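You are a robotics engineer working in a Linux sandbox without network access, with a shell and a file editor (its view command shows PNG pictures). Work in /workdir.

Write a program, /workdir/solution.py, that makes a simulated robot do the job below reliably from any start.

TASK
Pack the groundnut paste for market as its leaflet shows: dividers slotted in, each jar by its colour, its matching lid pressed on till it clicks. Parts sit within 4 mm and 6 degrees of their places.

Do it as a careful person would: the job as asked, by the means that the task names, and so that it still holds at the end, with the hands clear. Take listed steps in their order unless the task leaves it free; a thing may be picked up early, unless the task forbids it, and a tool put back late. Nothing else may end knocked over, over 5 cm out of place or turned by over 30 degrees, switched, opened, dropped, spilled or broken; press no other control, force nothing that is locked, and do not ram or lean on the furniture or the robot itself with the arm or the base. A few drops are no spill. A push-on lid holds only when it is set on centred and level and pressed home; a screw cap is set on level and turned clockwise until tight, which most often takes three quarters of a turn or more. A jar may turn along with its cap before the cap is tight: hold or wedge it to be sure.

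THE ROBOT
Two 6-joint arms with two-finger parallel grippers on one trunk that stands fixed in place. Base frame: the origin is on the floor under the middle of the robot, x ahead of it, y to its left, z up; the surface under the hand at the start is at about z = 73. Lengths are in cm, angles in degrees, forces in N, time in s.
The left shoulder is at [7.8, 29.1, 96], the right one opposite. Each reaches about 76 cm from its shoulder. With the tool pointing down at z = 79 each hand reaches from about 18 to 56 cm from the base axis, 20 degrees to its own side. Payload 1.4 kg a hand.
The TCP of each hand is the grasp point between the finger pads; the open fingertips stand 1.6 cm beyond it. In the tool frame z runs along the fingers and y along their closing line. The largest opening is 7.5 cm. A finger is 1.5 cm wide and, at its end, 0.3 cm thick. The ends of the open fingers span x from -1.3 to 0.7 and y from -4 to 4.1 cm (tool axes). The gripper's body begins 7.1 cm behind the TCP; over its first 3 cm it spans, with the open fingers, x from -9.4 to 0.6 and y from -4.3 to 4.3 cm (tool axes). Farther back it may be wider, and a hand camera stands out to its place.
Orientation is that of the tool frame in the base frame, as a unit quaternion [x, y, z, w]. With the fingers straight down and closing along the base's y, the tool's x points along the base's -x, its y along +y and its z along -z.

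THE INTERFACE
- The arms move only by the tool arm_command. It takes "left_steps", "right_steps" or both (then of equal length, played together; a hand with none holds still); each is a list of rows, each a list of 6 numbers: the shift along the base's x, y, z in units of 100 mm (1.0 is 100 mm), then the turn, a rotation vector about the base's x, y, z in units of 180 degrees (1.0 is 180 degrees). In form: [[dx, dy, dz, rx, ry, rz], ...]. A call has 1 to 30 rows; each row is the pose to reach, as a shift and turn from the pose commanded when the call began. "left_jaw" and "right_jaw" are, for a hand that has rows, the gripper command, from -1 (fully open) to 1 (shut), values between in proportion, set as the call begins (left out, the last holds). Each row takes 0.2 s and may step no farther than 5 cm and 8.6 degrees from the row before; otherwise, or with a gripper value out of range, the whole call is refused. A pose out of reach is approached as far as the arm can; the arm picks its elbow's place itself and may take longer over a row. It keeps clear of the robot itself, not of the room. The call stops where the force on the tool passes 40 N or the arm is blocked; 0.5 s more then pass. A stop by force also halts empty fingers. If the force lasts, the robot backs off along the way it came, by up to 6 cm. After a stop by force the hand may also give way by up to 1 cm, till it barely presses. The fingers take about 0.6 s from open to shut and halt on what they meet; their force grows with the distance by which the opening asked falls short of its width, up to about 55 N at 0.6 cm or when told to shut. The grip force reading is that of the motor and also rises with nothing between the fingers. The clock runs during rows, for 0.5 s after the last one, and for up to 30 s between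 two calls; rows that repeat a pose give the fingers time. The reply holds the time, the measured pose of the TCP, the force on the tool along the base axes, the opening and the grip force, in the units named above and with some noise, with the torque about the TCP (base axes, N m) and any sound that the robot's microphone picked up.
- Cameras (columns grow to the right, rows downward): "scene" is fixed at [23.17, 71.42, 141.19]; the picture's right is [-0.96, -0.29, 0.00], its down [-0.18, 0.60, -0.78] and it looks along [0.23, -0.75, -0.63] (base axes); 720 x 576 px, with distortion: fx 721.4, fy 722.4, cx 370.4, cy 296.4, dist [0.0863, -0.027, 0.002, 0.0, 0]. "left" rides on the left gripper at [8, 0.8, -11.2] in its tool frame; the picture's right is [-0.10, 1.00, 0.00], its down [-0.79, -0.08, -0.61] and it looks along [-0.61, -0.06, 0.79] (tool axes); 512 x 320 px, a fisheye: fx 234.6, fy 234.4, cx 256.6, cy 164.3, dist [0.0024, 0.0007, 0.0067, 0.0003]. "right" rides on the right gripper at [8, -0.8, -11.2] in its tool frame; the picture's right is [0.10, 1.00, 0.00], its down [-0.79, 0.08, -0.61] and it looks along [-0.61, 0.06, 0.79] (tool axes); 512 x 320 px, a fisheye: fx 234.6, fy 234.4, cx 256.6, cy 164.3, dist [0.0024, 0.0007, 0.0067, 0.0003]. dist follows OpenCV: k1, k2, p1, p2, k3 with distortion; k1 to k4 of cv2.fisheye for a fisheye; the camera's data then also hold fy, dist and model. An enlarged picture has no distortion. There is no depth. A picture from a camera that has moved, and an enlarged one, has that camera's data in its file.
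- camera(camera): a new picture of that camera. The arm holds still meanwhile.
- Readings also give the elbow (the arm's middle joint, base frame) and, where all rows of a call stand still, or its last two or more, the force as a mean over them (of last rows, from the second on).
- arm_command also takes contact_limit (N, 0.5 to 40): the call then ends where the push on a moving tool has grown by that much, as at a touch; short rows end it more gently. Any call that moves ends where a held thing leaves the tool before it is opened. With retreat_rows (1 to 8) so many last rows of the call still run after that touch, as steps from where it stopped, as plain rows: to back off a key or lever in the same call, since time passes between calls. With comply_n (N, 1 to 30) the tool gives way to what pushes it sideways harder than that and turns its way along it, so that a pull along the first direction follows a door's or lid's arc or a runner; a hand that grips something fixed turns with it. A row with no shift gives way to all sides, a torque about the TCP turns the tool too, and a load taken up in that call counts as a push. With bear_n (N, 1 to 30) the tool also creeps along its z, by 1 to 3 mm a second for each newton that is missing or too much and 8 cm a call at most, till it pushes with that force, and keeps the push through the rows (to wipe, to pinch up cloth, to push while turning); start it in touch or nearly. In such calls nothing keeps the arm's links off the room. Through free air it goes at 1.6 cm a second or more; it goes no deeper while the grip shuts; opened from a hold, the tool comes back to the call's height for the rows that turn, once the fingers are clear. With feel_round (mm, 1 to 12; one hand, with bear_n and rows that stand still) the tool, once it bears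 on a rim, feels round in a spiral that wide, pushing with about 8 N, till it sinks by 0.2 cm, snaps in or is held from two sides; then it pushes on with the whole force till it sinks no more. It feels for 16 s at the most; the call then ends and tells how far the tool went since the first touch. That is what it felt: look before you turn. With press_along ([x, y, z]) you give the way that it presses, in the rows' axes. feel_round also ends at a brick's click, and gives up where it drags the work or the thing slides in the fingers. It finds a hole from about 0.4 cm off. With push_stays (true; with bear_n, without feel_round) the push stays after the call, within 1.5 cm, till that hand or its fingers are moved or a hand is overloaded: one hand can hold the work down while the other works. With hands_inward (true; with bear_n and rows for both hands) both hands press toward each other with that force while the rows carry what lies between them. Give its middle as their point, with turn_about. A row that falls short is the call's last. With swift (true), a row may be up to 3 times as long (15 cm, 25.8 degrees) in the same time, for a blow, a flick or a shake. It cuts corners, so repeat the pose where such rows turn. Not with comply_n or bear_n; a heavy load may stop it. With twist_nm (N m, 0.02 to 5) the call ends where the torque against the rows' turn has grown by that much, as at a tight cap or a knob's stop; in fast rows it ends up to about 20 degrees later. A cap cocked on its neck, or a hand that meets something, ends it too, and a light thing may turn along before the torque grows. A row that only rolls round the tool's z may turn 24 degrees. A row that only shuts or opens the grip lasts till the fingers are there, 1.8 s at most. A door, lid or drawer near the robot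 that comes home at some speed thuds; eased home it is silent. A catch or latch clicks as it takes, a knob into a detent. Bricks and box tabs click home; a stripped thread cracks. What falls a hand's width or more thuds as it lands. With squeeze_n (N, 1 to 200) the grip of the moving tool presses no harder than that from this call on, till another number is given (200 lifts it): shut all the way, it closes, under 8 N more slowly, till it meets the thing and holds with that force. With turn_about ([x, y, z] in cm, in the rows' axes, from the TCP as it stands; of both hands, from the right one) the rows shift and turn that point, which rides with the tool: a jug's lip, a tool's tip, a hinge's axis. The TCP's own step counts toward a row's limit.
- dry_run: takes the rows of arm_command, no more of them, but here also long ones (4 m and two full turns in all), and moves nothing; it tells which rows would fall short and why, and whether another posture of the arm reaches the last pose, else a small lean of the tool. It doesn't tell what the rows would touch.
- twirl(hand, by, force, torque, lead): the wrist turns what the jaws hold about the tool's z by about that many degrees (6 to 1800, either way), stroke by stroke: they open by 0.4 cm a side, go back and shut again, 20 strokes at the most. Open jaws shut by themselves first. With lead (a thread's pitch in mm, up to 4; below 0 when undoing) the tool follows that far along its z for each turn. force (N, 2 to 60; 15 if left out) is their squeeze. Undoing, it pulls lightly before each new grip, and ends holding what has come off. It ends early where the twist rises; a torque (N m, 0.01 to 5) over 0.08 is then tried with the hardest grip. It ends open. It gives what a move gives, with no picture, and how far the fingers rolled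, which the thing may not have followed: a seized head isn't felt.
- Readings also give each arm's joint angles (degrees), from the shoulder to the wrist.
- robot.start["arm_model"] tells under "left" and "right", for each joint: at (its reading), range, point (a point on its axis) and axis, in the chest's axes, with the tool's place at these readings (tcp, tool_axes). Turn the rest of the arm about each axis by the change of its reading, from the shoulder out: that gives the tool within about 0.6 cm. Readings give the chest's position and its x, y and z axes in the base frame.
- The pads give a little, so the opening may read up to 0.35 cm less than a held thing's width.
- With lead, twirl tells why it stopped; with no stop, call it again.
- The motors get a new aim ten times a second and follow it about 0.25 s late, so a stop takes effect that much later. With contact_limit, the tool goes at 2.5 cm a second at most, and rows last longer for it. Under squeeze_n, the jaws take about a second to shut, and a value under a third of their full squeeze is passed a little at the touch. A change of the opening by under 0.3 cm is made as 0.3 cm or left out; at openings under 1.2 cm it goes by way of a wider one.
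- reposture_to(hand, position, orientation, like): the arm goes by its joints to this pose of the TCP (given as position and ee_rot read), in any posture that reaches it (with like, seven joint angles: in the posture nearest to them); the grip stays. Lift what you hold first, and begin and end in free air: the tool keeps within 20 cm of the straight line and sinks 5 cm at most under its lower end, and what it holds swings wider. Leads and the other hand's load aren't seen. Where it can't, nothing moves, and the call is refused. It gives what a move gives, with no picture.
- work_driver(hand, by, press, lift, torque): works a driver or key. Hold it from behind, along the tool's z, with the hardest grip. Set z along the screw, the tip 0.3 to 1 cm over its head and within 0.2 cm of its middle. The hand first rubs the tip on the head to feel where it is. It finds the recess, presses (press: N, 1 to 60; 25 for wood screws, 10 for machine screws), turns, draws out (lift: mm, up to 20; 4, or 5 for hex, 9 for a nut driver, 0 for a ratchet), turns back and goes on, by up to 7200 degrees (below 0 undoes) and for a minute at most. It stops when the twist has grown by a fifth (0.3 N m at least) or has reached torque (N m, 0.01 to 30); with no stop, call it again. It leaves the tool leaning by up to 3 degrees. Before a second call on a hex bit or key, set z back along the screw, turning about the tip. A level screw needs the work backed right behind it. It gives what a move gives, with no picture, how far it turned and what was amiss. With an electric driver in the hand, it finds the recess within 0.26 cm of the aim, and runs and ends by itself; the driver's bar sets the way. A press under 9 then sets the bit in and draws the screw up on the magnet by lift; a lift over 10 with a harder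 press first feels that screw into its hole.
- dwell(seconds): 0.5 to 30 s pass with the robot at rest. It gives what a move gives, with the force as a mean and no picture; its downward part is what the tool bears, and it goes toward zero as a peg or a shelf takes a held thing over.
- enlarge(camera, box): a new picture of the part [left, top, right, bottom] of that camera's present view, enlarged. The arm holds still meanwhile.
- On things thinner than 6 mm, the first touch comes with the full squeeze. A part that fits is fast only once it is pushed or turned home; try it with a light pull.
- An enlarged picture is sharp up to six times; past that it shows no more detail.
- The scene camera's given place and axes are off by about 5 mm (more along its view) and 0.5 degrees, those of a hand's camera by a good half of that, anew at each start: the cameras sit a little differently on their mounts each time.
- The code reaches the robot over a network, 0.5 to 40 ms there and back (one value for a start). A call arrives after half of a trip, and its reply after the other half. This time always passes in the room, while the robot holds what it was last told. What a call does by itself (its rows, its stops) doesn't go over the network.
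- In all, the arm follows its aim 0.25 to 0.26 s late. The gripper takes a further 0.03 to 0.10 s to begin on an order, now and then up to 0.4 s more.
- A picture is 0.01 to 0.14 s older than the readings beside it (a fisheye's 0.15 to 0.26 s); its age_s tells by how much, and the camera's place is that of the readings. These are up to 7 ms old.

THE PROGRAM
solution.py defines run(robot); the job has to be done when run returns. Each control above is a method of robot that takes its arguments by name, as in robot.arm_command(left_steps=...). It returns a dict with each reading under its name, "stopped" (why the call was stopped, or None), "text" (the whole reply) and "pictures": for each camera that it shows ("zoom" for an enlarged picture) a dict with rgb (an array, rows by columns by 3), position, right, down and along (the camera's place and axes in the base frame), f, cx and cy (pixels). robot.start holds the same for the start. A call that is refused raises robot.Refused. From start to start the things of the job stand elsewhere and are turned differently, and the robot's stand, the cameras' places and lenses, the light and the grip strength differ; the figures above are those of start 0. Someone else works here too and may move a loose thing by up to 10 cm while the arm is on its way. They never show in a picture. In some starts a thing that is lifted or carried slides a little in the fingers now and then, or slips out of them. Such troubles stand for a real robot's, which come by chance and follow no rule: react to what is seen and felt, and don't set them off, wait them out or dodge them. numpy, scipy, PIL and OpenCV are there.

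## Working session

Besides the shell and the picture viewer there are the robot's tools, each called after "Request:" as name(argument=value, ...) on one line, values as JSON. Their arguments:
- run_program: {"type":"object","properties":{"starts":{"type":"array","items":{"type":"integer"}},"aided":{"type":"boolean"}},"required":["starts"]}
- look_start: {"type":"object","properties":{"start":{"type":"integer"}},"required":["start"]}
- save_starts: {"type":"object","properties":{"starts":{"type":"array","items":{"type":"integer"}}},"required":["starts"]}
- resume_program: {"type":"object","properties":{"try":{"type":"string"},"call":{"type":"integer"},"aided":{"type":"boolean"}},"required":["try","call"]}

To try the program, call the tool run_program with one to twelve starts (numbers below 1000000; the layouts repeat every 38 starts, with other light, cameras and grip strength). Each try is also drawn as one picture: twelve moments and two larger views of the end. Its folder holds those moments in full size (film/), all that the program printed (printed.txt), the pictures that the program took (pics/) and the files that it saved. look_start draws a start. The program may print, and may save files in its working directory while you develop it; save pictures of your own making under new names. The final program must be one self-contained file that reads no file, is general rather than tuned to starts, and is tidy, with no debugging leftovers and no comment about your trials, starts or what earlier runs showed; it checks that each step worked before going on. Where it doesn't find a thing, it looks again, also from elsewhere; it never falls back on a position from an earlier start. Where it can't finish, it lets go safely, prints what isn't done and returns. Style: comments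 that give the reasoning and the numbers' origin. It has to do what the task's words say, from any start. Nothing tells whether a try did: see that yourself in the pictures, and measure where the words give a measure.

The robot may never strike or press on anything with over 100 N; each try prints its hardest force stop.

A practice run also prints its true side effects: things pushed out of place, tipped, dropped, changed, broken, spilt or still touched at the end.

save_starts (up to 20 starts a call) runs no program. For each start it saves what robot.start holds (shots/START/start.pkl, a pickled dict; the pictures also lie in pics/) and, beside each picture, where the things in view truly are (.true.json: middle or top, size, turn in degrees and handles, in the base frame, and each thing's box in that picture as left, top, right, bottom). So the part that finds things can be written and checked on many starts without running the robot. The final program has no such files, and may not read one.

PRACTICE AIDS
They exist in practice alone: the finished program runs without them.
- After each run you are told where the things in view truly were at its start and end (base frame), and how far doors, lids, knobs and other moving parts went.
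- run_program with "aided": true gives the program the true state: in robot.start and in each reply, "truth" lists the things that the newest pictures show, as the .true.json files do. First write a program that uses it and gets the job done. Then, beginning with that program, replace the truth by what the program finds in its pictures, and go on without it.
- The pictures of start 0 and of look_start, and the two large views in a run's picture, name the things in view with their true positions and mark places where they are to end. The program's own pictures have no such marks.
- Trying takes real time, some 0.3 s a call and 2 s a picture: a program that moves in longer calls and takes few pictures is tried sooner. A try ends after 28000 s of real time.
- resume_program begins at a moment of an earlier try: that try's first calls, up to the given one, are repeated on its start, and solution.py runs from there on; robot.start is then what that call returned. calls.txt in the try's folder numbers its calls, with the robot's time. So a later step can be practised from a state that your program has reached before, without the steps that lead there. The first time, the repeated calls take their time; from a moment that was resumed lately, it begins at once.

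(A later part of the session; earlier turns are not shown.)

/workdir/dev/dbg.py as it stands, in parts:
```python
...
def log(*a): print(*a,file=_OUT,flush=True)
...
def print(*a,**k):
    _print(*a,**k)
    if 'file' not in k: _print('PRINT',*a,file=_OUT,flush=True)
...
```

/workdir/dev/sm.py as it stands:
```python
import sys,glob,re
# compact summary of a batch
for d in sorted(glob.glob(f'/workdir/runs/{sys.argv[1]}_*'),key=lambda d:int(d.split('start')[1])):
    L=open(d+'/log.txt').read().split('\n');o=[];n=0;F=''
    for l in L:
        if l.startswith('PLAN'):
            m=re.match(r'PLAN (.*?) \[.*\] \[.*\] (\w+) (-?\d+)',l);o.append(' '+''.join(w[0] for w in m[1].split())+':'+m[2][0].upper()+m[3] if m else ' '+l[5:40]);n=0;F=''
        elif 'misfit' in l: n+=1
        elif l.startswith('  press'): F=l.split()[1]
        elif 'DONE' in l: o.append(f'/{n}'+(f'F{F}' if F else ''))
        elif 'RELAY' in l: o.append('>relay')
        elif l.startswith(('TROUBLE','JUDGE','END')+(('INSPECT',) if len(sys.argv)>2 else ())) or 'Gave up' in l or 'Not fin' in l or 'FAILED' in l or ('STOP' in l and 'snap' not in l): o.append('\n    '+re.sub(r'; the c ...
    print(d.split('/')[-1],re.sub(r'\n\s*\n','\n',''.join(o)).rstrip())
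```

```bash
cd /workdir/dev; cat > t_f.py <<'EOF'
import glob,re,numpy as np
for d in sorted(glob.glob('/workdir/runs/03[389]_*')+glob.glob('/workdir/runs/04[345]_*')):
    k=None;o=''
    for l in open(d+'/log.txt'):
        if l.startswith('PLAN'):
            k=l.split()[1] if 'divider' in l else None;first=True;acc=0
            if k: tl=re.search(r'(left|right) (-?\d+)',l)[2]
        m=re.search(r'held .* divider score .*\[(.*)\]',l)
        if k and m: acc+=float(m[1].split()[1])
        m=re.search(r'misfit \[(.*?)\].*TRUE \[(.*?)\] tilt (\d+) dz (\S+) EST \[(.*?)\]',l)
        if k and m and first:
            e,t,es=(np.array(m[i].split(),float) for i in(1,2,5))
            if e[2]<5.3:
                first=False;o+=f' | {k[0]}{tl} acc{acc:+.1f} dz {abs(e[5]-e[2]):.1f}/{m[4]} x{es[0]-t[0]:+.2f} z{es[2]-t[2]:+.1f}'
    if o: print(d.split('/')[-1][:11].replace('start',''),o[:150])
EOF
python3 t_f.py
```

```text
033_13  | l19 acc-0.3 dz 0.0/0.0 x+0.03 z-0.0 | s26 acc-0.5 dz 0.1/-0.0 x+0.19 z-0.1 | s12 acc-0.4 dz 0.1/0.1 x+0.02 z+0.0
033_24  | l26 acc-0.2 dz 0.2/0.4 x-0.11 z-0.1 | s32 acc-0.1 dz 0.1/0.1 x-0.02 z-0.0 | s26 acc-0.9 dz 0.1/0.1 x+0.21 z+0.0
033_25  | l26 acc+0.5 dz 0.3/0.2 x+0.02 z+0.0 | s32 acc+0.3 dz 0.3/0.6 x+0.01 z+0.2 | s26 acc-0.0 dz 0.1/0.1 x+0.06 z+0.0
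033_26  | l41 acc+0.4 dz 0.0/-0.0 x-0.09 z+0.0 | s26 acc-0.6 dz 0.1/0.3 x+0.17 z-0.1 | s32 acc-1.0 dz 0.0/0.2 x+0.23 z+0.0
033_31  | l19 acc+0.1 dz 0.0/-0.0 x+0.10 z+0.0 | s19 acc-0.2 dz 0.0/0.0 x+0.13 z-0.0 | s12 acc-0.1 dz 0.0/0.1 x+0.09 z+0.0
033_33  | l26 acc+0.1 dz 0.4/0.5 x+0.04 z+0.0 | l32 acc+0.6 dz 0.1/4.5 x+1.86 z+1.1
033_4  | l12 acc-0.6 dz 0.1/0.1 x-0.09 z+0.1 | s12 acc+0.2 dz 0.1/0.1 x-0.07 z+0.1 | s12 acc+0.6 dz 0.1/0.1 x-0.02 z+0.0
033_6  | l19 acc+0.3 dz 0.0/-0.0 x+0.07 z+0.1 | s12 acc+0.3 dz 0.1/0.7 x-0.03 z+0.3
038_1  | l12 acc-0.0 dz 0.0/-0.0 x+0.05 z-0.0 | s12 acc+0.0 dz 0.1/0.1 x+0.10 z+0.0 | s12 acc+0.5 dz 0.0/0.0 x-0.03 z+0.0
038_11  | l12 acc-0.2 dz 0.0/0.1 x+0.00 z+0.1 | s26 acc-0.5 dz 0.0/-0.0 x-0.03 z+0.0 | s12 acc+0.0 dz 0.1/0.0 x+0.02 z-0.0
038_22  | l12 acc-0.4 dz 0.1/0.1 x-0.11 z+0.1 | s12 acc+0.2 dz 0.0/-0.0 x-0.03 z+0.1 | s12 acc+0.3 dz 0.1/0.1 x+0.01 z+0.1
038_25  | l26 acc+0.7 dz 0.2/0.1 x+0.03 z+0.0 | s32 acc-0.4 dz 0.2/0.0 x+0.01 z+0.0 | s19 acc+0.2 dz 0.0/-0.0 x+0.04 z+0.0
038_32  | l12 acc+0.3 dz 0.0/0.2 x+0.06 z+0.0 | s12 acc-0.1 dz 0.1/0.1 x+0.10 z-0.1 | s12 acc+0.2 dz 0.1/0.1 x+0.07 z+0.0
038_33  | l19 acc-0.0 dz 0.0/-0.0 x-0.01 z+0.0 | s26 acc+0.0 dz 0.1/0.0 x+0.05 z+0.0 | s19 acc-0.3 dz 0.0/0.1 x+0.12 z-0.1
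038_6  | l12 acc+0.2 dz 0.0/-0.0 x+0.08 z+0.0 | s32 acc+0.1 dz 0.0/0.1 x+0.08 z+0.0 | s12 acc-0.5 dz 0.1/-0.0 x-0.09 z+0.1
039_10  | l12 acc-1.1 dz 0.2/0.1 x+0.03 z+0.2 | s12 acc-0.4 dz 0.0/0.1 x+0.00 z-0.1 | s12 acc-0.3 dz 0.0/0.1 x+0.02 z+0.1
039_12  | l19 acc-0.1 dz 0.1/-0.0 x-0.07 z-0.0 | s12 acc-0.6 dz 0.0/0.1 x-0.03 z+0.1 | s12 acc-0.4 dz 0.0/-0.0 x-0.07 z+0.1
039_14  | l12 acc-0.9 dz 0.2/0.3 x-0.08 z+0.1 | s5 acc-0.4 dz 0.0/0.1 x-0.08 z+0.1 | s12 acc-0.3 dz 0.1/0.1 x+0.09 z+0.1
039_16  | l12 acc-0.2 dz 0.1/0.3 x+0.04 z+0.0 | s19 acc-0.2 dz 0.0/0.1 x+0.14 z-0.1 | s12 acc-0.3 dz 0.0/0.1 x+0.03 z+0.0
039_17  | l12 acc-0.2 dz 0.0/0.1 x+0.05 z+0.1 | s19 acc+0.3 dz 0.1/0.2 x-0.02 z-0.1 | s19 acc-0.2 dz 0.0/0.0 x+0.04 z-0.1
039_18  | l19 acc+2.7 dz 0.0/0.1 x+0.01 z+0.0 | l26 acc+0.2 dz 0.1/3.3 x-0.20 z+0.9 | l26 acc+1.3 dz 0.4/3.0 x-0.22 z+0.8 | s26 acc-0.0 dz 0.1/0.1 x+0.00 z+0
039_19  | l12 acc-0.0 dz 0.0/0.2 x+0.05 z+0.0 | s12 acc-0.2 dz 0.0/0.1 x+0.06 z-0.1 | s12 acc-0.1 dz 0.1/0.1 x+0.09 z-0.1
039_20  | l12 acc-0.0 dz 0.0/0.2 x-0.04 z+0.0 | s19 acc-0.4 dz 0.1/0.1 x+0.08 z-0.0 | s12 acc-0.3 dz 0.1/-0.0 x+0.05 z-0.0
039_22  | l12 acc-0.3 dz 0.1/0.1 x-0.13 z+0.1 | s12 acc+0.2 dz 0.0/0.0 x+0.01 z+0.0 | s12 acc+0.4 dz 0.0/0.1 x+0.05 z+0.0
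039_26  | l45 acc+0.2 dz 0.0/0.1 x-0.03 z-0.0 | s26 acc-0.6 dz 0.1/0.2 x+0.09 z-0.0 | s26 acc-1.2 dz 0.1/-0.0 x+0.11 z-0.0 | s32 acc-0.9 dz 0.3/2.8 x+0.97 z+
039_3  | l19 acc-0.4 dz 0.0/0.1 x-0.08 z+0.1 | s12 acc-0.3 dz 0.0/0.1 x+0.10 z+0.0 | s12 acc-0.8 dz 0.0/-0.0 x+0.02 z+0.0
039_8  | l12 acc+0.3 dz 0.1/0.2 x+0.04 z+0.0 | s26 acc-0.3 dz 0.0/0.1 x+0.08 z+0.0 | s12 acc-0.4 dz 0.0/0.1 x+0.08 z+0.0
043_18  | s19 acc-0.2 dz 0.1/0.0 x+0.07 z+0.0 | s12 acc-0.2 dz 0.0/-0.0 x+0.13 z-0.0
044_18  | l19 acc-0.2 dz 0.1/0.5 x+0.01 z-0.1 | s12 acc+1.1 dz 0.1/0.5 x-0.05 z+0.2 | s19 acc+0.0 dz 0.1/0.8 x+0.03 z+0.4
045_18  | l19 acc-0.4 dz 0.2/0.2 x+0.04 z+0.0 | s26 acc+0.1 dz 0.0/0.6 x+0.04 z+0.3 | s19 acc+0.4 dz 0.1/0.9 x+0.05 z+0.3
```

```bash
cd /workdir/dev; cp -r src src_bak7; ./mk.sh dbg.py; wc -l src/*; cat mk.sh; ls
```

```text
    21 src/00_head.py
   209 src/10_geom.py
   132 src/20_shapes.py
   258 src/30_vision.py
   108 src/35_search.py
   240 src/40_arm.py
   188 src/50_world.py
   186 src/60_plan.py
   284 src/70_survey.py
   435 src/80_skills.py
   294 src/85_fetch.py
   172 src/90_job.py
  2527 total
#!/bin/bash
cd /workdir/dev; cat src/*.py "$@" > ../solution.py; python3 -m py_compile ../solution.py
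ab.py
c1.py
c2.py
c3.py
cal1.pkl
cal1.py
cal2.py
cal3.py
cam0.py
d1.py
dbg.py
dbg_old.py
drift.py
dry.py
dv.sh
e0.py
e1.py
e10.py
e11.py
e12.py
e13.py
e2.py
e20.pkl
e20.py
e21.py
e22.py
e23.pkl
e23.py
e24.py
e25.py
e3.py
e4.py
e5.py
e6.py
e7.py
e8.py
e9.py
ed.py
ex_base.py
ex_kin.py
fg1.py
fits.pkl
fs.py
geo1.py
geo2.py
ins.py
jl.py
jumps.py
k1.py
kin0.py
kin1.py
lg.py
lib.py
mk.sh
o1
o2
off.py
old_skills.py
ov.py
p.py
p1.py
r1.pkl
r2.pkl
r2.py
r3.py
r4.py
r5.py
r6.py
r7.py
r8.py
reach.out
reach.py
reach2.py
res.sh
rk.py
sc.py
sh.py
sm.py
src
src_bak1
src_bak2
src_bak3
src_bak4
src_bak5
src_bak6
src_bak7
sv0.py
sv1.py
sv2.py
sv3.py
sv3b.py
sv4.py
sv5.py
t1.py
t2.py
t3.py
t4.py
t5.py
t6.py
t7.py
t8.py
t_ed.py
t_f.py
t_hd.py
t_lf.py
top.py
top2.py
util.py
v
x_ab.py
x_e.py
x_e2.py
x_f.py
x_res.py
```

Request:
run_program(starts=[21,23,27,28,29,30], aided=true)

```text
start 21: the program ran to its end; ended at 1582 s after 801 calls; force stops 0; side effects: none; picture: runs/046_start21/film.png
truly, at the start (base frame, cm): market crate middle [45.0, 6.1, 75.3], turned -95.0 degrees; long divider middle [33.0, 4.8, 75.6], turned -91.0 degrees; short divider middle [24.6, 5.0, 75.6], turned -91.0 degrees; short divider middle [28.8, 4.9, 75.6], turned -91.0 degrees; smooth paste jar middle [53.7, 22.2, 76.1], turned -169.0 degrees; smooth paste jar middle [44.5, 31.9, 76.1], turned -85.0 degrees; smooth paste jar middle [34.4, 25.7, 76.1], turned -89.0 degrees; crunchy paste jar middle [61.9, 32.2, 76.1], turned -93.0 degrees; crunchy paste jar middle [44.0, 22.3, 76.1], turned -93.0 degrees; crunchy paste jar middle [32.8, 35.2, 76.1], turned 122.0 degrees; jar lid middle [61.0, -23.2, 73.8], turned -16.0 degrees; jar lid middle [44.4, -10.4, 73.8], turned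 14.0 degrees; jar lid middle [33.7, -25.1, 73.8], turned 170.0 degrees; jar lid middle [52.3, -9.9, 73.8], turned 2.0 degrees; jar lid middle [47.7, -21.1, 73.8], turned -108.0 degrees; jar lid middle [35.8, -12.8, 73.8], turned -10.0 degrees
truly, at the end (base frame, cm): market crate middle [45.4, 5.4, 75.3], turned -95.0 degrees; long divider middle [45.3, 5.4, 75.6], turned -95.0 degrees; short divider middle [45.1, 2.0, 75.6], turned 175.0 degrees; short divider middle [45.7, 8.7, 75.6], turned -5.0 degrees; smooth paste jar middle [42.6, 12.4, 76.9], turned 144.0 degrees; smooth paste jar middle [41.4, -0.8, 76.9], turned -124.0 degrees; smooth paste jar middle [42.1, 5.6, 76.9], turned -116.0 degrees; crunchy paste jar middle [47.9, -1.3, 76.9], turned -148.0 degrees; crunchy paste jar middle [49.1, 11.8, 76.9], turned -133.0 degrees; crunchy paste jar middle [48.7, 5.1, 76.9], turned 76.0 degrees; jar lid middle [42.6, 12.4, 79.6], turned 8.0 degrees; jar lid middle [42.1, 5.6, 79.6], turned 42.0 degrees; jar lid middle [41.4, -0.8, 79.6], turned -159.0 degrees; jar lid middle [48.7, 5.1, 79.6], turned -23.0 degrees; jar lid middle [47.9, -1.3, 79.6], turned -55.0 degrees; jar lid middle [49.1, 11.8, 79.6], turned 21.0 degrees
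Trouble: the left arm was stopped: stopped in row 7 (left hand): the held thing left the tool; the commanded pose is now the measured one.
The crate is packed.

start 23: the program ran to its end; ended at 1783 s after 915 calls; force stops 0; side effects: none; picture: runs/046_start23/film.png
truly, at the start (base frame, cm): market crate middle [51.5, 1.5, 75.3], turned -90.0 degrees; long divider middle [38.9, 1.6, 75.6], turned -86.0 degrees; short divider middle [30.5, 0.9, 75.6], turned -86.0 degrees; short divider middle [34.7, 1.2, 75.6], turned -86.0 degrees; smooth paste jar middle [61.4, 17.0, 76.1], turned -16.0 degrees; smooth paste jar middle [49.2, 26.8, 76.1], turned -90.0 degrees; smooth paste jar middle [37.8, 17.1, 76.1], turned -169.0 degrees; crunchy paste jar middle [61.1, 26.2, 76.1], turned 175.0 degrees; crunchy paste jar middle [49.1, 17.3, 76.1], turned -26.0 degrees; crunchy paste jar middle [34.9, 26.4, 76.1], turned -74.0 degrees; jar lid middle [60.1, -20.4, 73.8], turned -107.0 degrees; jar lid middle [51.2, -16.3, 73.8], turned -14.0 degrees; jar lid middle [34.6, -25.9, 73.8], turned -93.0 degrees; jar lid middle [63.7, -12.1, 73.8], turned 176.0 degrees; jar lid middle [42.6, -30.3, 73.8], turned 4.0 degrees; jar lid middle [38.0, -14.9, 73.8], turned -97.0 degrees
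truly, at the end (base frame, cm): market crate middle [47.9, 0.8, 75.3], turned -94.0 degrees; long divider middle [48.0, 0.8, 75.6], turned -94.0 degrees; short divider middle [48.2, 4.0, 75.6], turned -4.0 degrees; short divider middle [47.7, -2.5, 75.6], turned 176.0 degrees; smooth paste jar middle [45.1, 7.6, 76.9], turned -60.0 degrees; smooth paste jar middle [44.3, -5.5, 76.9], turned -127.0 degrees; smooth paste jar middle [44.5, 1.2, 76.9], turned 164.0 degrees; crunchy paste jar middle [51.8, 7.1, 76.9], turned 135.0 degrees; crunchy paste jar middle [50.7, -6.2, 76.9], turned -61.0 degrees; crunchy paste jar middle [51.2, 0.7, 76.9], turned -126.0 degrees; jar lid middle [45.1, 7.6, 79.6], turned -73.0 degrees; jar lid middle [44.3, -5.5, 79.6], turned 78.0 degrees; jar lid middle [44.5, 1.2, 79.6], turned -61.0 degrees; jar lid middle [51.2, 0.7, 79.6], turned -123.0 degrees; jar lid middle [50.7, -6.2, 79.6], turned 58.0 degrees; jar lid middle [51.8, 7.1, 79.6], turned -69.0 degrees
Trouble: the red lid needs another hold.
The crate is packed.

start 27: the program ran to its end; ended at 1799 s after 934 calls; force stops 0; side effects: none; picture: runs/046_start27/film.png
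truly, at the start (base frame, cm): market crate middle [50.1, 2.5, 75.3], turned 0.0 degrees; long divider middle [31.5, 3.5, 75.6], turned -92.0 degrees; short divider middle [23.1, 3.7, 75.6], turned -92.0 degrees; short divider middle [27.3, 3.6, 75.6], turned -92.0 degrees; smooth paste jar middle [56.9, 16.0, 76.1], turned -122.0 degrees; smooth paste jar middle [49.5, 26.8, 76.1], turned -80.0 degrees; smooth paste jar middle [37.4, 16.0, 76.1], turned -96.0 degrees; crunchy paste jar middle [58.5, 25.7, 76.1], turned 71.0 degrees; crunchy paste jar middle [45.3, 14.6, 76.1], turned -87.0 degrees; crunchy paste jar middle [28.0, 24.3, 76.1], turned 125.0 degrees; jar lid middle [57.7, -26.9, 73.8], turned 150.0 degrees; jar lid middle [46.5, -12.6, 73.8], turned -28.0 degrees; jar lid middle [31.8, -25.1, 73.8], turned 65.0 degrees; jar lid middle [58.1, -15.3, 73.8], turned -88.0 degrees; jar lid middle [43.1, -23.2, 73.8], turned -149.0 degrees; jar lid middle [36.9, -12.8, 73.8], turned -149.0 degrees
truly, at the end (base frame, cm): market crate middle [48.0, 2.1, 75.3], turned -1.0 degrees; long divider middle [48.0, 2.2, 75.6], turned -1.0 degrees; short divider middle [51.2, 2.1, 75.6], turned -91.0 degrees; short divider middle [44.7, 2.2, 75.6], turned -91.0 degrees; smooth paste jar middle [48.0, -1.2, 76.9], turned -150.0 degrees; smooth paste jar middle [41.2, -1.0, 76.9], turned -113.0 degrees; smooth paste jar middle [54.6, -1.3, 76.9], turned -114.0 degrees; crunchy paste jar middle [48.1, 5.3, 76.9], turned 25.0 degrees; crunchy paste jar middle [54.7, 5.1, 76.9], turned -113.0 degrees; crunchy paste jar middle [41.3, 5.5, 76.9], turned 77.0 degrees; jar lid middle [48.0, -1.2, 79.6], turned -178.0 degrees; jar lid middle [54.6, -1.3, 79.6], turned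 -21.0 degrees; jar lid middle [41.2, -1.0, 79.6], turned 96.0 degrees; jar lid middle [48.1, 5.3, 79.6], turned -62.0 degrees; jar lid middle [41.3, 5.5, 79.6], turned -114.0 degrees; jar lid middle [54.7, 5.1, 79.6], turned -121.0 degrees
The crate is packed.

start 28: the program ran to its end; ended at 1788 s after 929 calls; force stops 0; side effects: none; picture: runs/046_start28/film.png
truly, at the start (base frame, cm): market crate middle [46.8, 0.9, 75.3], turned -93.0 degrees; long divider middle [31.8, 1.8, 75.6], turned -83.0 degrees; short divider middle [23.4, 0.8, 75.6], turned -83.0 degrees; short divider middle [27.6, 1.3, 75.6], turned -83.0 degrees; smooth paste jar middle [53.3, 17.4, 76.1], turned -119.0 degrees; smooth paste jar middle [48.1, 27.9, 76.1], turned 23.0 degrees; smooth paste jar middle [33.0, 17.9, 76.1], turned -60.0 degrees; crunchy paste jar middle [57.4, 30.4, 76.1], turned 105.0 degrees; crunchy paste jar middle [41.5, 18.6, 76.1], turned -99.0 degrees; crunchy paste jar middle [32.2, 27.0, 76.1], turned -44.0 degrees; jar lid middle [69.0, -21.3, 73.8], turned -49.0 degrees; jar lid middle [43.5, -16.8, 73.8], turned 0.0 degrees; jar lid middle [36.0, -26.9, 73.8], turned -135.0 degrees; jar lid middle [52.6, -16.6, 73.8], turned -158.0 degrees; jar lid middle [54.6, -25.3, 73.8], turned 11.0 degrees; jar lid middle [33.7, -16.6, 73.8], turned 29.0 degrees
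truly, at the end (base frame, cm): market crate middle [46.0, 1.2, 75.3], turned -95.0 degrees; long divider middle [46.1, 1.2, 75.6], turned -95.0 degrees; short divider middle [46.3, 4.5, 75.6], turned -5.0 degrees; short divider middle [45.8, -2.0, 75.6], turned -5.0 degrees; smooth paste jar middle [43.3, 8.0, 76.9], turned -153.0 degrees; smooth paste jar middle [42.6, 1.3, 76.9], turned -11.0 degrees; smooth paste jar middle [42.1, -5.1, 76.9], turned -85.0 degrees; crunchy paste jar middle [48.7, -5.7, 76.9], turned 51.0 degrees; crunchy paste jar middle [49.3, 1.0, 76.9], turned -121.0 degrees; crunchy paste jar middle [49.7, 7.7, 76.9], turned -83.0 degrees; jar lid middle [43.3, 8.0, 79.6], turned 1.0 degrees; jar lid middle [42.6, 1.3, 79.6], turned 22.0 degrees; jar lid middle [42.1, -5.1, 79.6], turned -108.0 degrees; jar lid middle [49.3, 1.0, 79.6], turned -136.0 degrees; jar lid middle [48.7, -5.7, 79.6], turned 35.0 degrees; jar lid middle [49.7, 7.7, 79.6], turned 61.0 degrees
Trouble: the yellow jar is not where it was.
The crate is packed.

start 29: the program ran to its end; ended at 1619 s after 799 calls; force stops 0; side effects: none; picture: runs/046_start29/film.png
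truly, at the start (base frame, cm): market crate middle [46.1, -3.4, 75.3], turned -89.0 degrees; long divider middle [34.4, -8.3, 75.6], turned -97.0 degrees; short divider middle [26.1, -7.3, 75.6], turned -97.0 degrees; short divider middle [30.2, -7.8, 75.6], turned -97.0 degrees; smooth paste jar middle [52.9, 12.7, 76.1], turned -107.0 degrees; smooth paste jar middle [44.5, 21.9, 76.1], turned -85.0 degrees; smooth paste jar middle [29.7, 9.1, 76.1], turned -55.0 degrees; crunchy paste jar middle [53.5, 21.7, 76.1], turned -105.0 degrees; crunchy paste jar middle [40.1, 11.7, 76.1], turned -90.0 degrees; crunchy paste jar middle [33.7, 18.8, 76.1], turned -91.0 degrees; jar lid middle [58.4, -30.2, 73.8], turned -59.0 degrees; jar lid middle [49.4, -20.4, 73.8], turned -98.0 degrees; jar lid middle [28.8, -35.4, 73.8], turned 168.0 degrees; jar lid middle [57.9, -19.8, 73.8], turned 44.0 degrees; jar lid middle [47.8, -29.5, 73.8], turned -74.0 degrees; jar lid middle [26.0, -23.3, 73.8], turned -34.0 degrees
truly, at the end (base frame, cm): market crate middle [44.4, -2.8, 75.3], turned -89.0 degrees; long divider middle [44.3, -2.8, 75.6], turned -89.0 degrees; short divider middle [44.4, -6.2, 75.6], turned -179.0 degrees; short divider middle [44.3, 0.5, 75.6], turned 1.0 degrees; smooth paste jar middle [41.1, -9.4, 76.9], turned -130.0 degrees; smooth paste jar middle [40.8, 3.7, 76.9], turned -129.0 degrees; smooth paste jar middle [41.1, -3.0, 76.9], turned -78.0 degrees; crunchy paste jar middle [47.6, -2.9, 76.9], turned -154.0 degrees; crunchy paste jar middle [47.8, -9.3, 76.9], turned -101.0 degrees; crunchy paste jar middle [47.8, 3.8, 76.9], turned -123.0 degrees; jar lid middle [41.1, -9.4, 79.6], turned -30.0 degrees; jar lid middle [40.8, 3.7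, 79.6], turned -31.0 degrees; jar lid middle [41.1, -3.0, 79.7], turned -171.0 degrees; jar lid middle [47.8, 3.8, 79.6], turned 61.0 degrees; jar lid middle [47.8, -9.3, 79.6], turned -29.0 degrees; jar lid middle [47.6, -2.9, 79.7], turned -3.0 degrees
The crate is packed.

start 30: the program ran to its end; ended at 1829 s after 937 calls; force stops 0; side effects: none; picture: runs/046_start30/film.png
truly, at the start (base frame, cm): market crate middle [56.6, 11.2, 75.3], turned -84.0 degrees; long divider middle [41.7, 11.3, 75.6], turned -75.0 degrees; short divider middle [33.6, 9.1, 75.6], turned -75.0 degrees; short divider middle [37.6, 10.2, 75.6], turned -75.0 degrees; smooth paste jar middle [63.2, 29.3, 76.1], turned -96.0 degrees; smooth paste jar middle [54.5, 36.9, 76.1], turned -85.0 degrees; smooth paste jar middle [45.0, 28.2, 76.1], turned -57.0 degrees; crunchy paste jar middle [67.0, 40.1, 76.1], turned -2.0 degrees; crunchy paste jar middle [53.4, 28.8, 76.1], turned 88.0 degrees; crunchy paste jar middle [40.7, 37.3, 76.1], turned -67.0 degrees; jar lid middle [71.2, -17.9, 73.8], turned 69.0 degrees; jar lid middle [57.5, -6.0, 73.8], turned -177.0 degrees; jar lid middle [35.3, -12.4, 73.8], turned 127.0 degrees; jar lid middle [69.1, -6.7, 73.8], turned -18.0 degrees; jar lid middle [50.1, -14.6, 73.8], turned 11.0 degrees; jar lid middle [40.4, -3.1, 73.8], turned -9.0 degrees
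truly, at the end (base frame, cm): market crate middle [54.7, 11.8, 75.3], turned -82.0 degrees; long divider middle [54.8, 11.8, 75.6], turned -82.0 degrees; short divider middle [55.2, 8.5, 75.6], turned 8.0 degrees; short divider middle [54.3, 15.1, 75.6], turned 8.0 degrees; smooth paste jar middle [52.3, 5.0, 76.9], turned -138.0 degrees; smooth paste jar middle [50.4, 18.0, 76.9], turned -128.0 degrees; smooth paste jar middle [51.5, 11.2, 76.9], turned -79.0 degrees; crunchy paste jar middle [59.1, 5.7, 76.9], turned -51.0 degrees; crunchy paste jar middle [57.8, 12.4, 76.9], turned 64.0 degrees; crunchy paste jar middle [57.1, 18.9, 76.9], turned -121.0 degrees; jar lid middle [51.5, 11.2, 79.6], turned 127.0 degrees; jar lid middle [52.3, 5.0, 79.6], turned -154.0 degrees; jar lid middle [50.4, 18.0, 79.6], turned 177.0 degrees; jar lid middle [57.8, 12.4, 79.6], turned -3.0 degrees; jar lid middle [59.1, 5.7, 79.6], turned 3.0 degrees; jar lid middle [57.1, 18.9, 79.6], turned 11.0 degrees
Trouble: the red lid needs another hold.
The crate is packed.
```

```bash
cd /workdir/dev; python3 sm.py 046 | cut -c1-220 | head -60
```

```text
046_start21  ld:R19/8 sd:L12/6 sd:R12/6 rj:L19/6 rj:L19/5 rj:L32/5 yj:L19/5 yj:L12/5 yj:L19
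    SOUND/STOP  stopped in row 7 left hand: the held thing left the tool 753.6 call 384
    TROUBLE the left arm was stopped: stopped in row 7 left hand: the held thing left the tool take 1718 ease 948 _p 2578 play 904 call 384
    yj:L19/5 rl:L19/4F20 rl:R26/10F27 rl:R19/5F20 yl:R32/9F20 yl:R19/4F20 yl:R12/4F20 f:L19/2 f:R19/3
    JUDGE 15  l1/-0 s1/-0 s0/-0 j2/0 j2/0 j1/0 j3/0 j2/0 j0/0 l2/-0 l1/-0 l2/-0 l0/-0 l3/-0 l2/-0
    END calls 801 clock 1581.6 real 1520 cpu 185
046_start23  ld:L26/7 sd:R12/19 sd:L12/6 rj:L19/5 rj:L26/5 rj:L32/5 yj:L26/5 yj:L19/6 yj:L19/6 rl:R26
    TROUBLE the red lid needs another hold <genexpr> 2492 advance 2457 take 1714 grip 1678 call 513
    rl:R32/6F20 rl:L19/4F20 rl:R19/4F20 yl:R19/9F27 yl:R12/4F20 yl:R12/5F27 f:R19/5 f:R19/2 f:L19/5
    JUDGE 15  l1/-0 s1/-0 s0/-0 j0/0 j2/0 j2/0 j2/0 j2/0 j1/0 l0/-0 l2/-0 l2/-0 l1/-0 l2/-0 l2/-0
    END calls 915 clock 1783.5 real 1699 cpu 192
046_start27  ld:L19/5 sd:R32/25 sd:R12/8 rj:L32/5 rj:L19/5 rj:L12/5 yj:R26/5 yj:L19/5 yj:L12/5 rl:L26/4F20 rl:R26/4F20 rl:R12/5F27 yl:R26/4F20 yl:R19/4F20 yl:R12/4F20 f:L19/4 f:R12/5 f:R26/3 f:L12/5
    JUDGE 15  l1/-0 s1/-0 s0/-0 j1/0 j2/0 j1/0 j1/0 j2/0 j2/0 l1/-0 l1/-0 l2/-0 l1/-0 l2/-0 l2/-0
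    END calls 934 clock 1799.2 real 1691 cpu 197
046_start28  ld:L12/19 sd:L12/6 sd:L12/7 rj:L19/6 rj:L19/5 rj:L26/5 yj:L19
    TROUBLE the yellow jar is not where it was take 1714 grip 1684 look 1661 sight 1119 call 373
    yj:L19/5 yj:L12/6 yj:L19/5 rl:L19/4F20 rl:R26/4F20 rl:R12/4F20 yl:R41>relay yl:L12/4F27 yl:R12/4F20 yl:R12/4F27 f:L12/2 f:L19/3 f:R12/2 f:L19/3 f:R12/3
    JUDGE 15  l1/-0 s0/-0 s1/-0 j1/0 j2/0 j0/0 j0/0 j1/0 j3/0 l1/-0 l2/-0 l0/-0 l1/-0 l0/-0 l3/-0
    END calls 929 clock 1788.1 real 1689 cpu 198
046_start29  ld:L19/6 sd:R12/6 sd:L12/6 rj:L26/5 rj:L12/6 rj:R26/5 yj:L19/5 yj:R12/5 yj:L19/5 rl:R12/4F20 rl:R26/4F20 rl:L26/5F27 yl:R19/5F20 yl:R12/4F27 yl:R12/4F27 f:R19/3 f:L19/5 f:L12/3
    JUDGE 15  l1/-0 s1/-0 s0/-0 j1/0 j2/0 j1/0 j2/0 j0/0 j2/0 l1/-0 l2/-0 l1/1 l2/-0 l0/-0 l2/1
    END calls 799 clock 1618.8 real 1535 cpu 175
046_start30  ld:L26/11 sd:L19/5 sd:L12/5 rj:L37/5 rj:L26/6 rj:L26/5 yj:L32/5 yj:L19/5 yj:L19/6 rl:L37/9F20 rl:R45
    TROUBLE the red lid needs another hold <genexpr> 2492 advance 2457 take 1714 grip 1678 call 512
    rl:R49>relay rl:L26/4F20 rl:L26/7F20 yl:R32/4F27 yl:R45>relay yl:L12/9F20 yl:L19/4F20 f:L32/5 f:L26/5 f:L19/4
    JUDGE 15  l1/-0 s1/-0 s1/-0 j2/0 j2/0 j2/0 j2/0 j2/0 j1/0 l2/-0 l2/-0 l2/-0 l2/-0 l2/-0 l1/-0
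    END calls 937 clock 1829.4 real 1739 cpu 191
```

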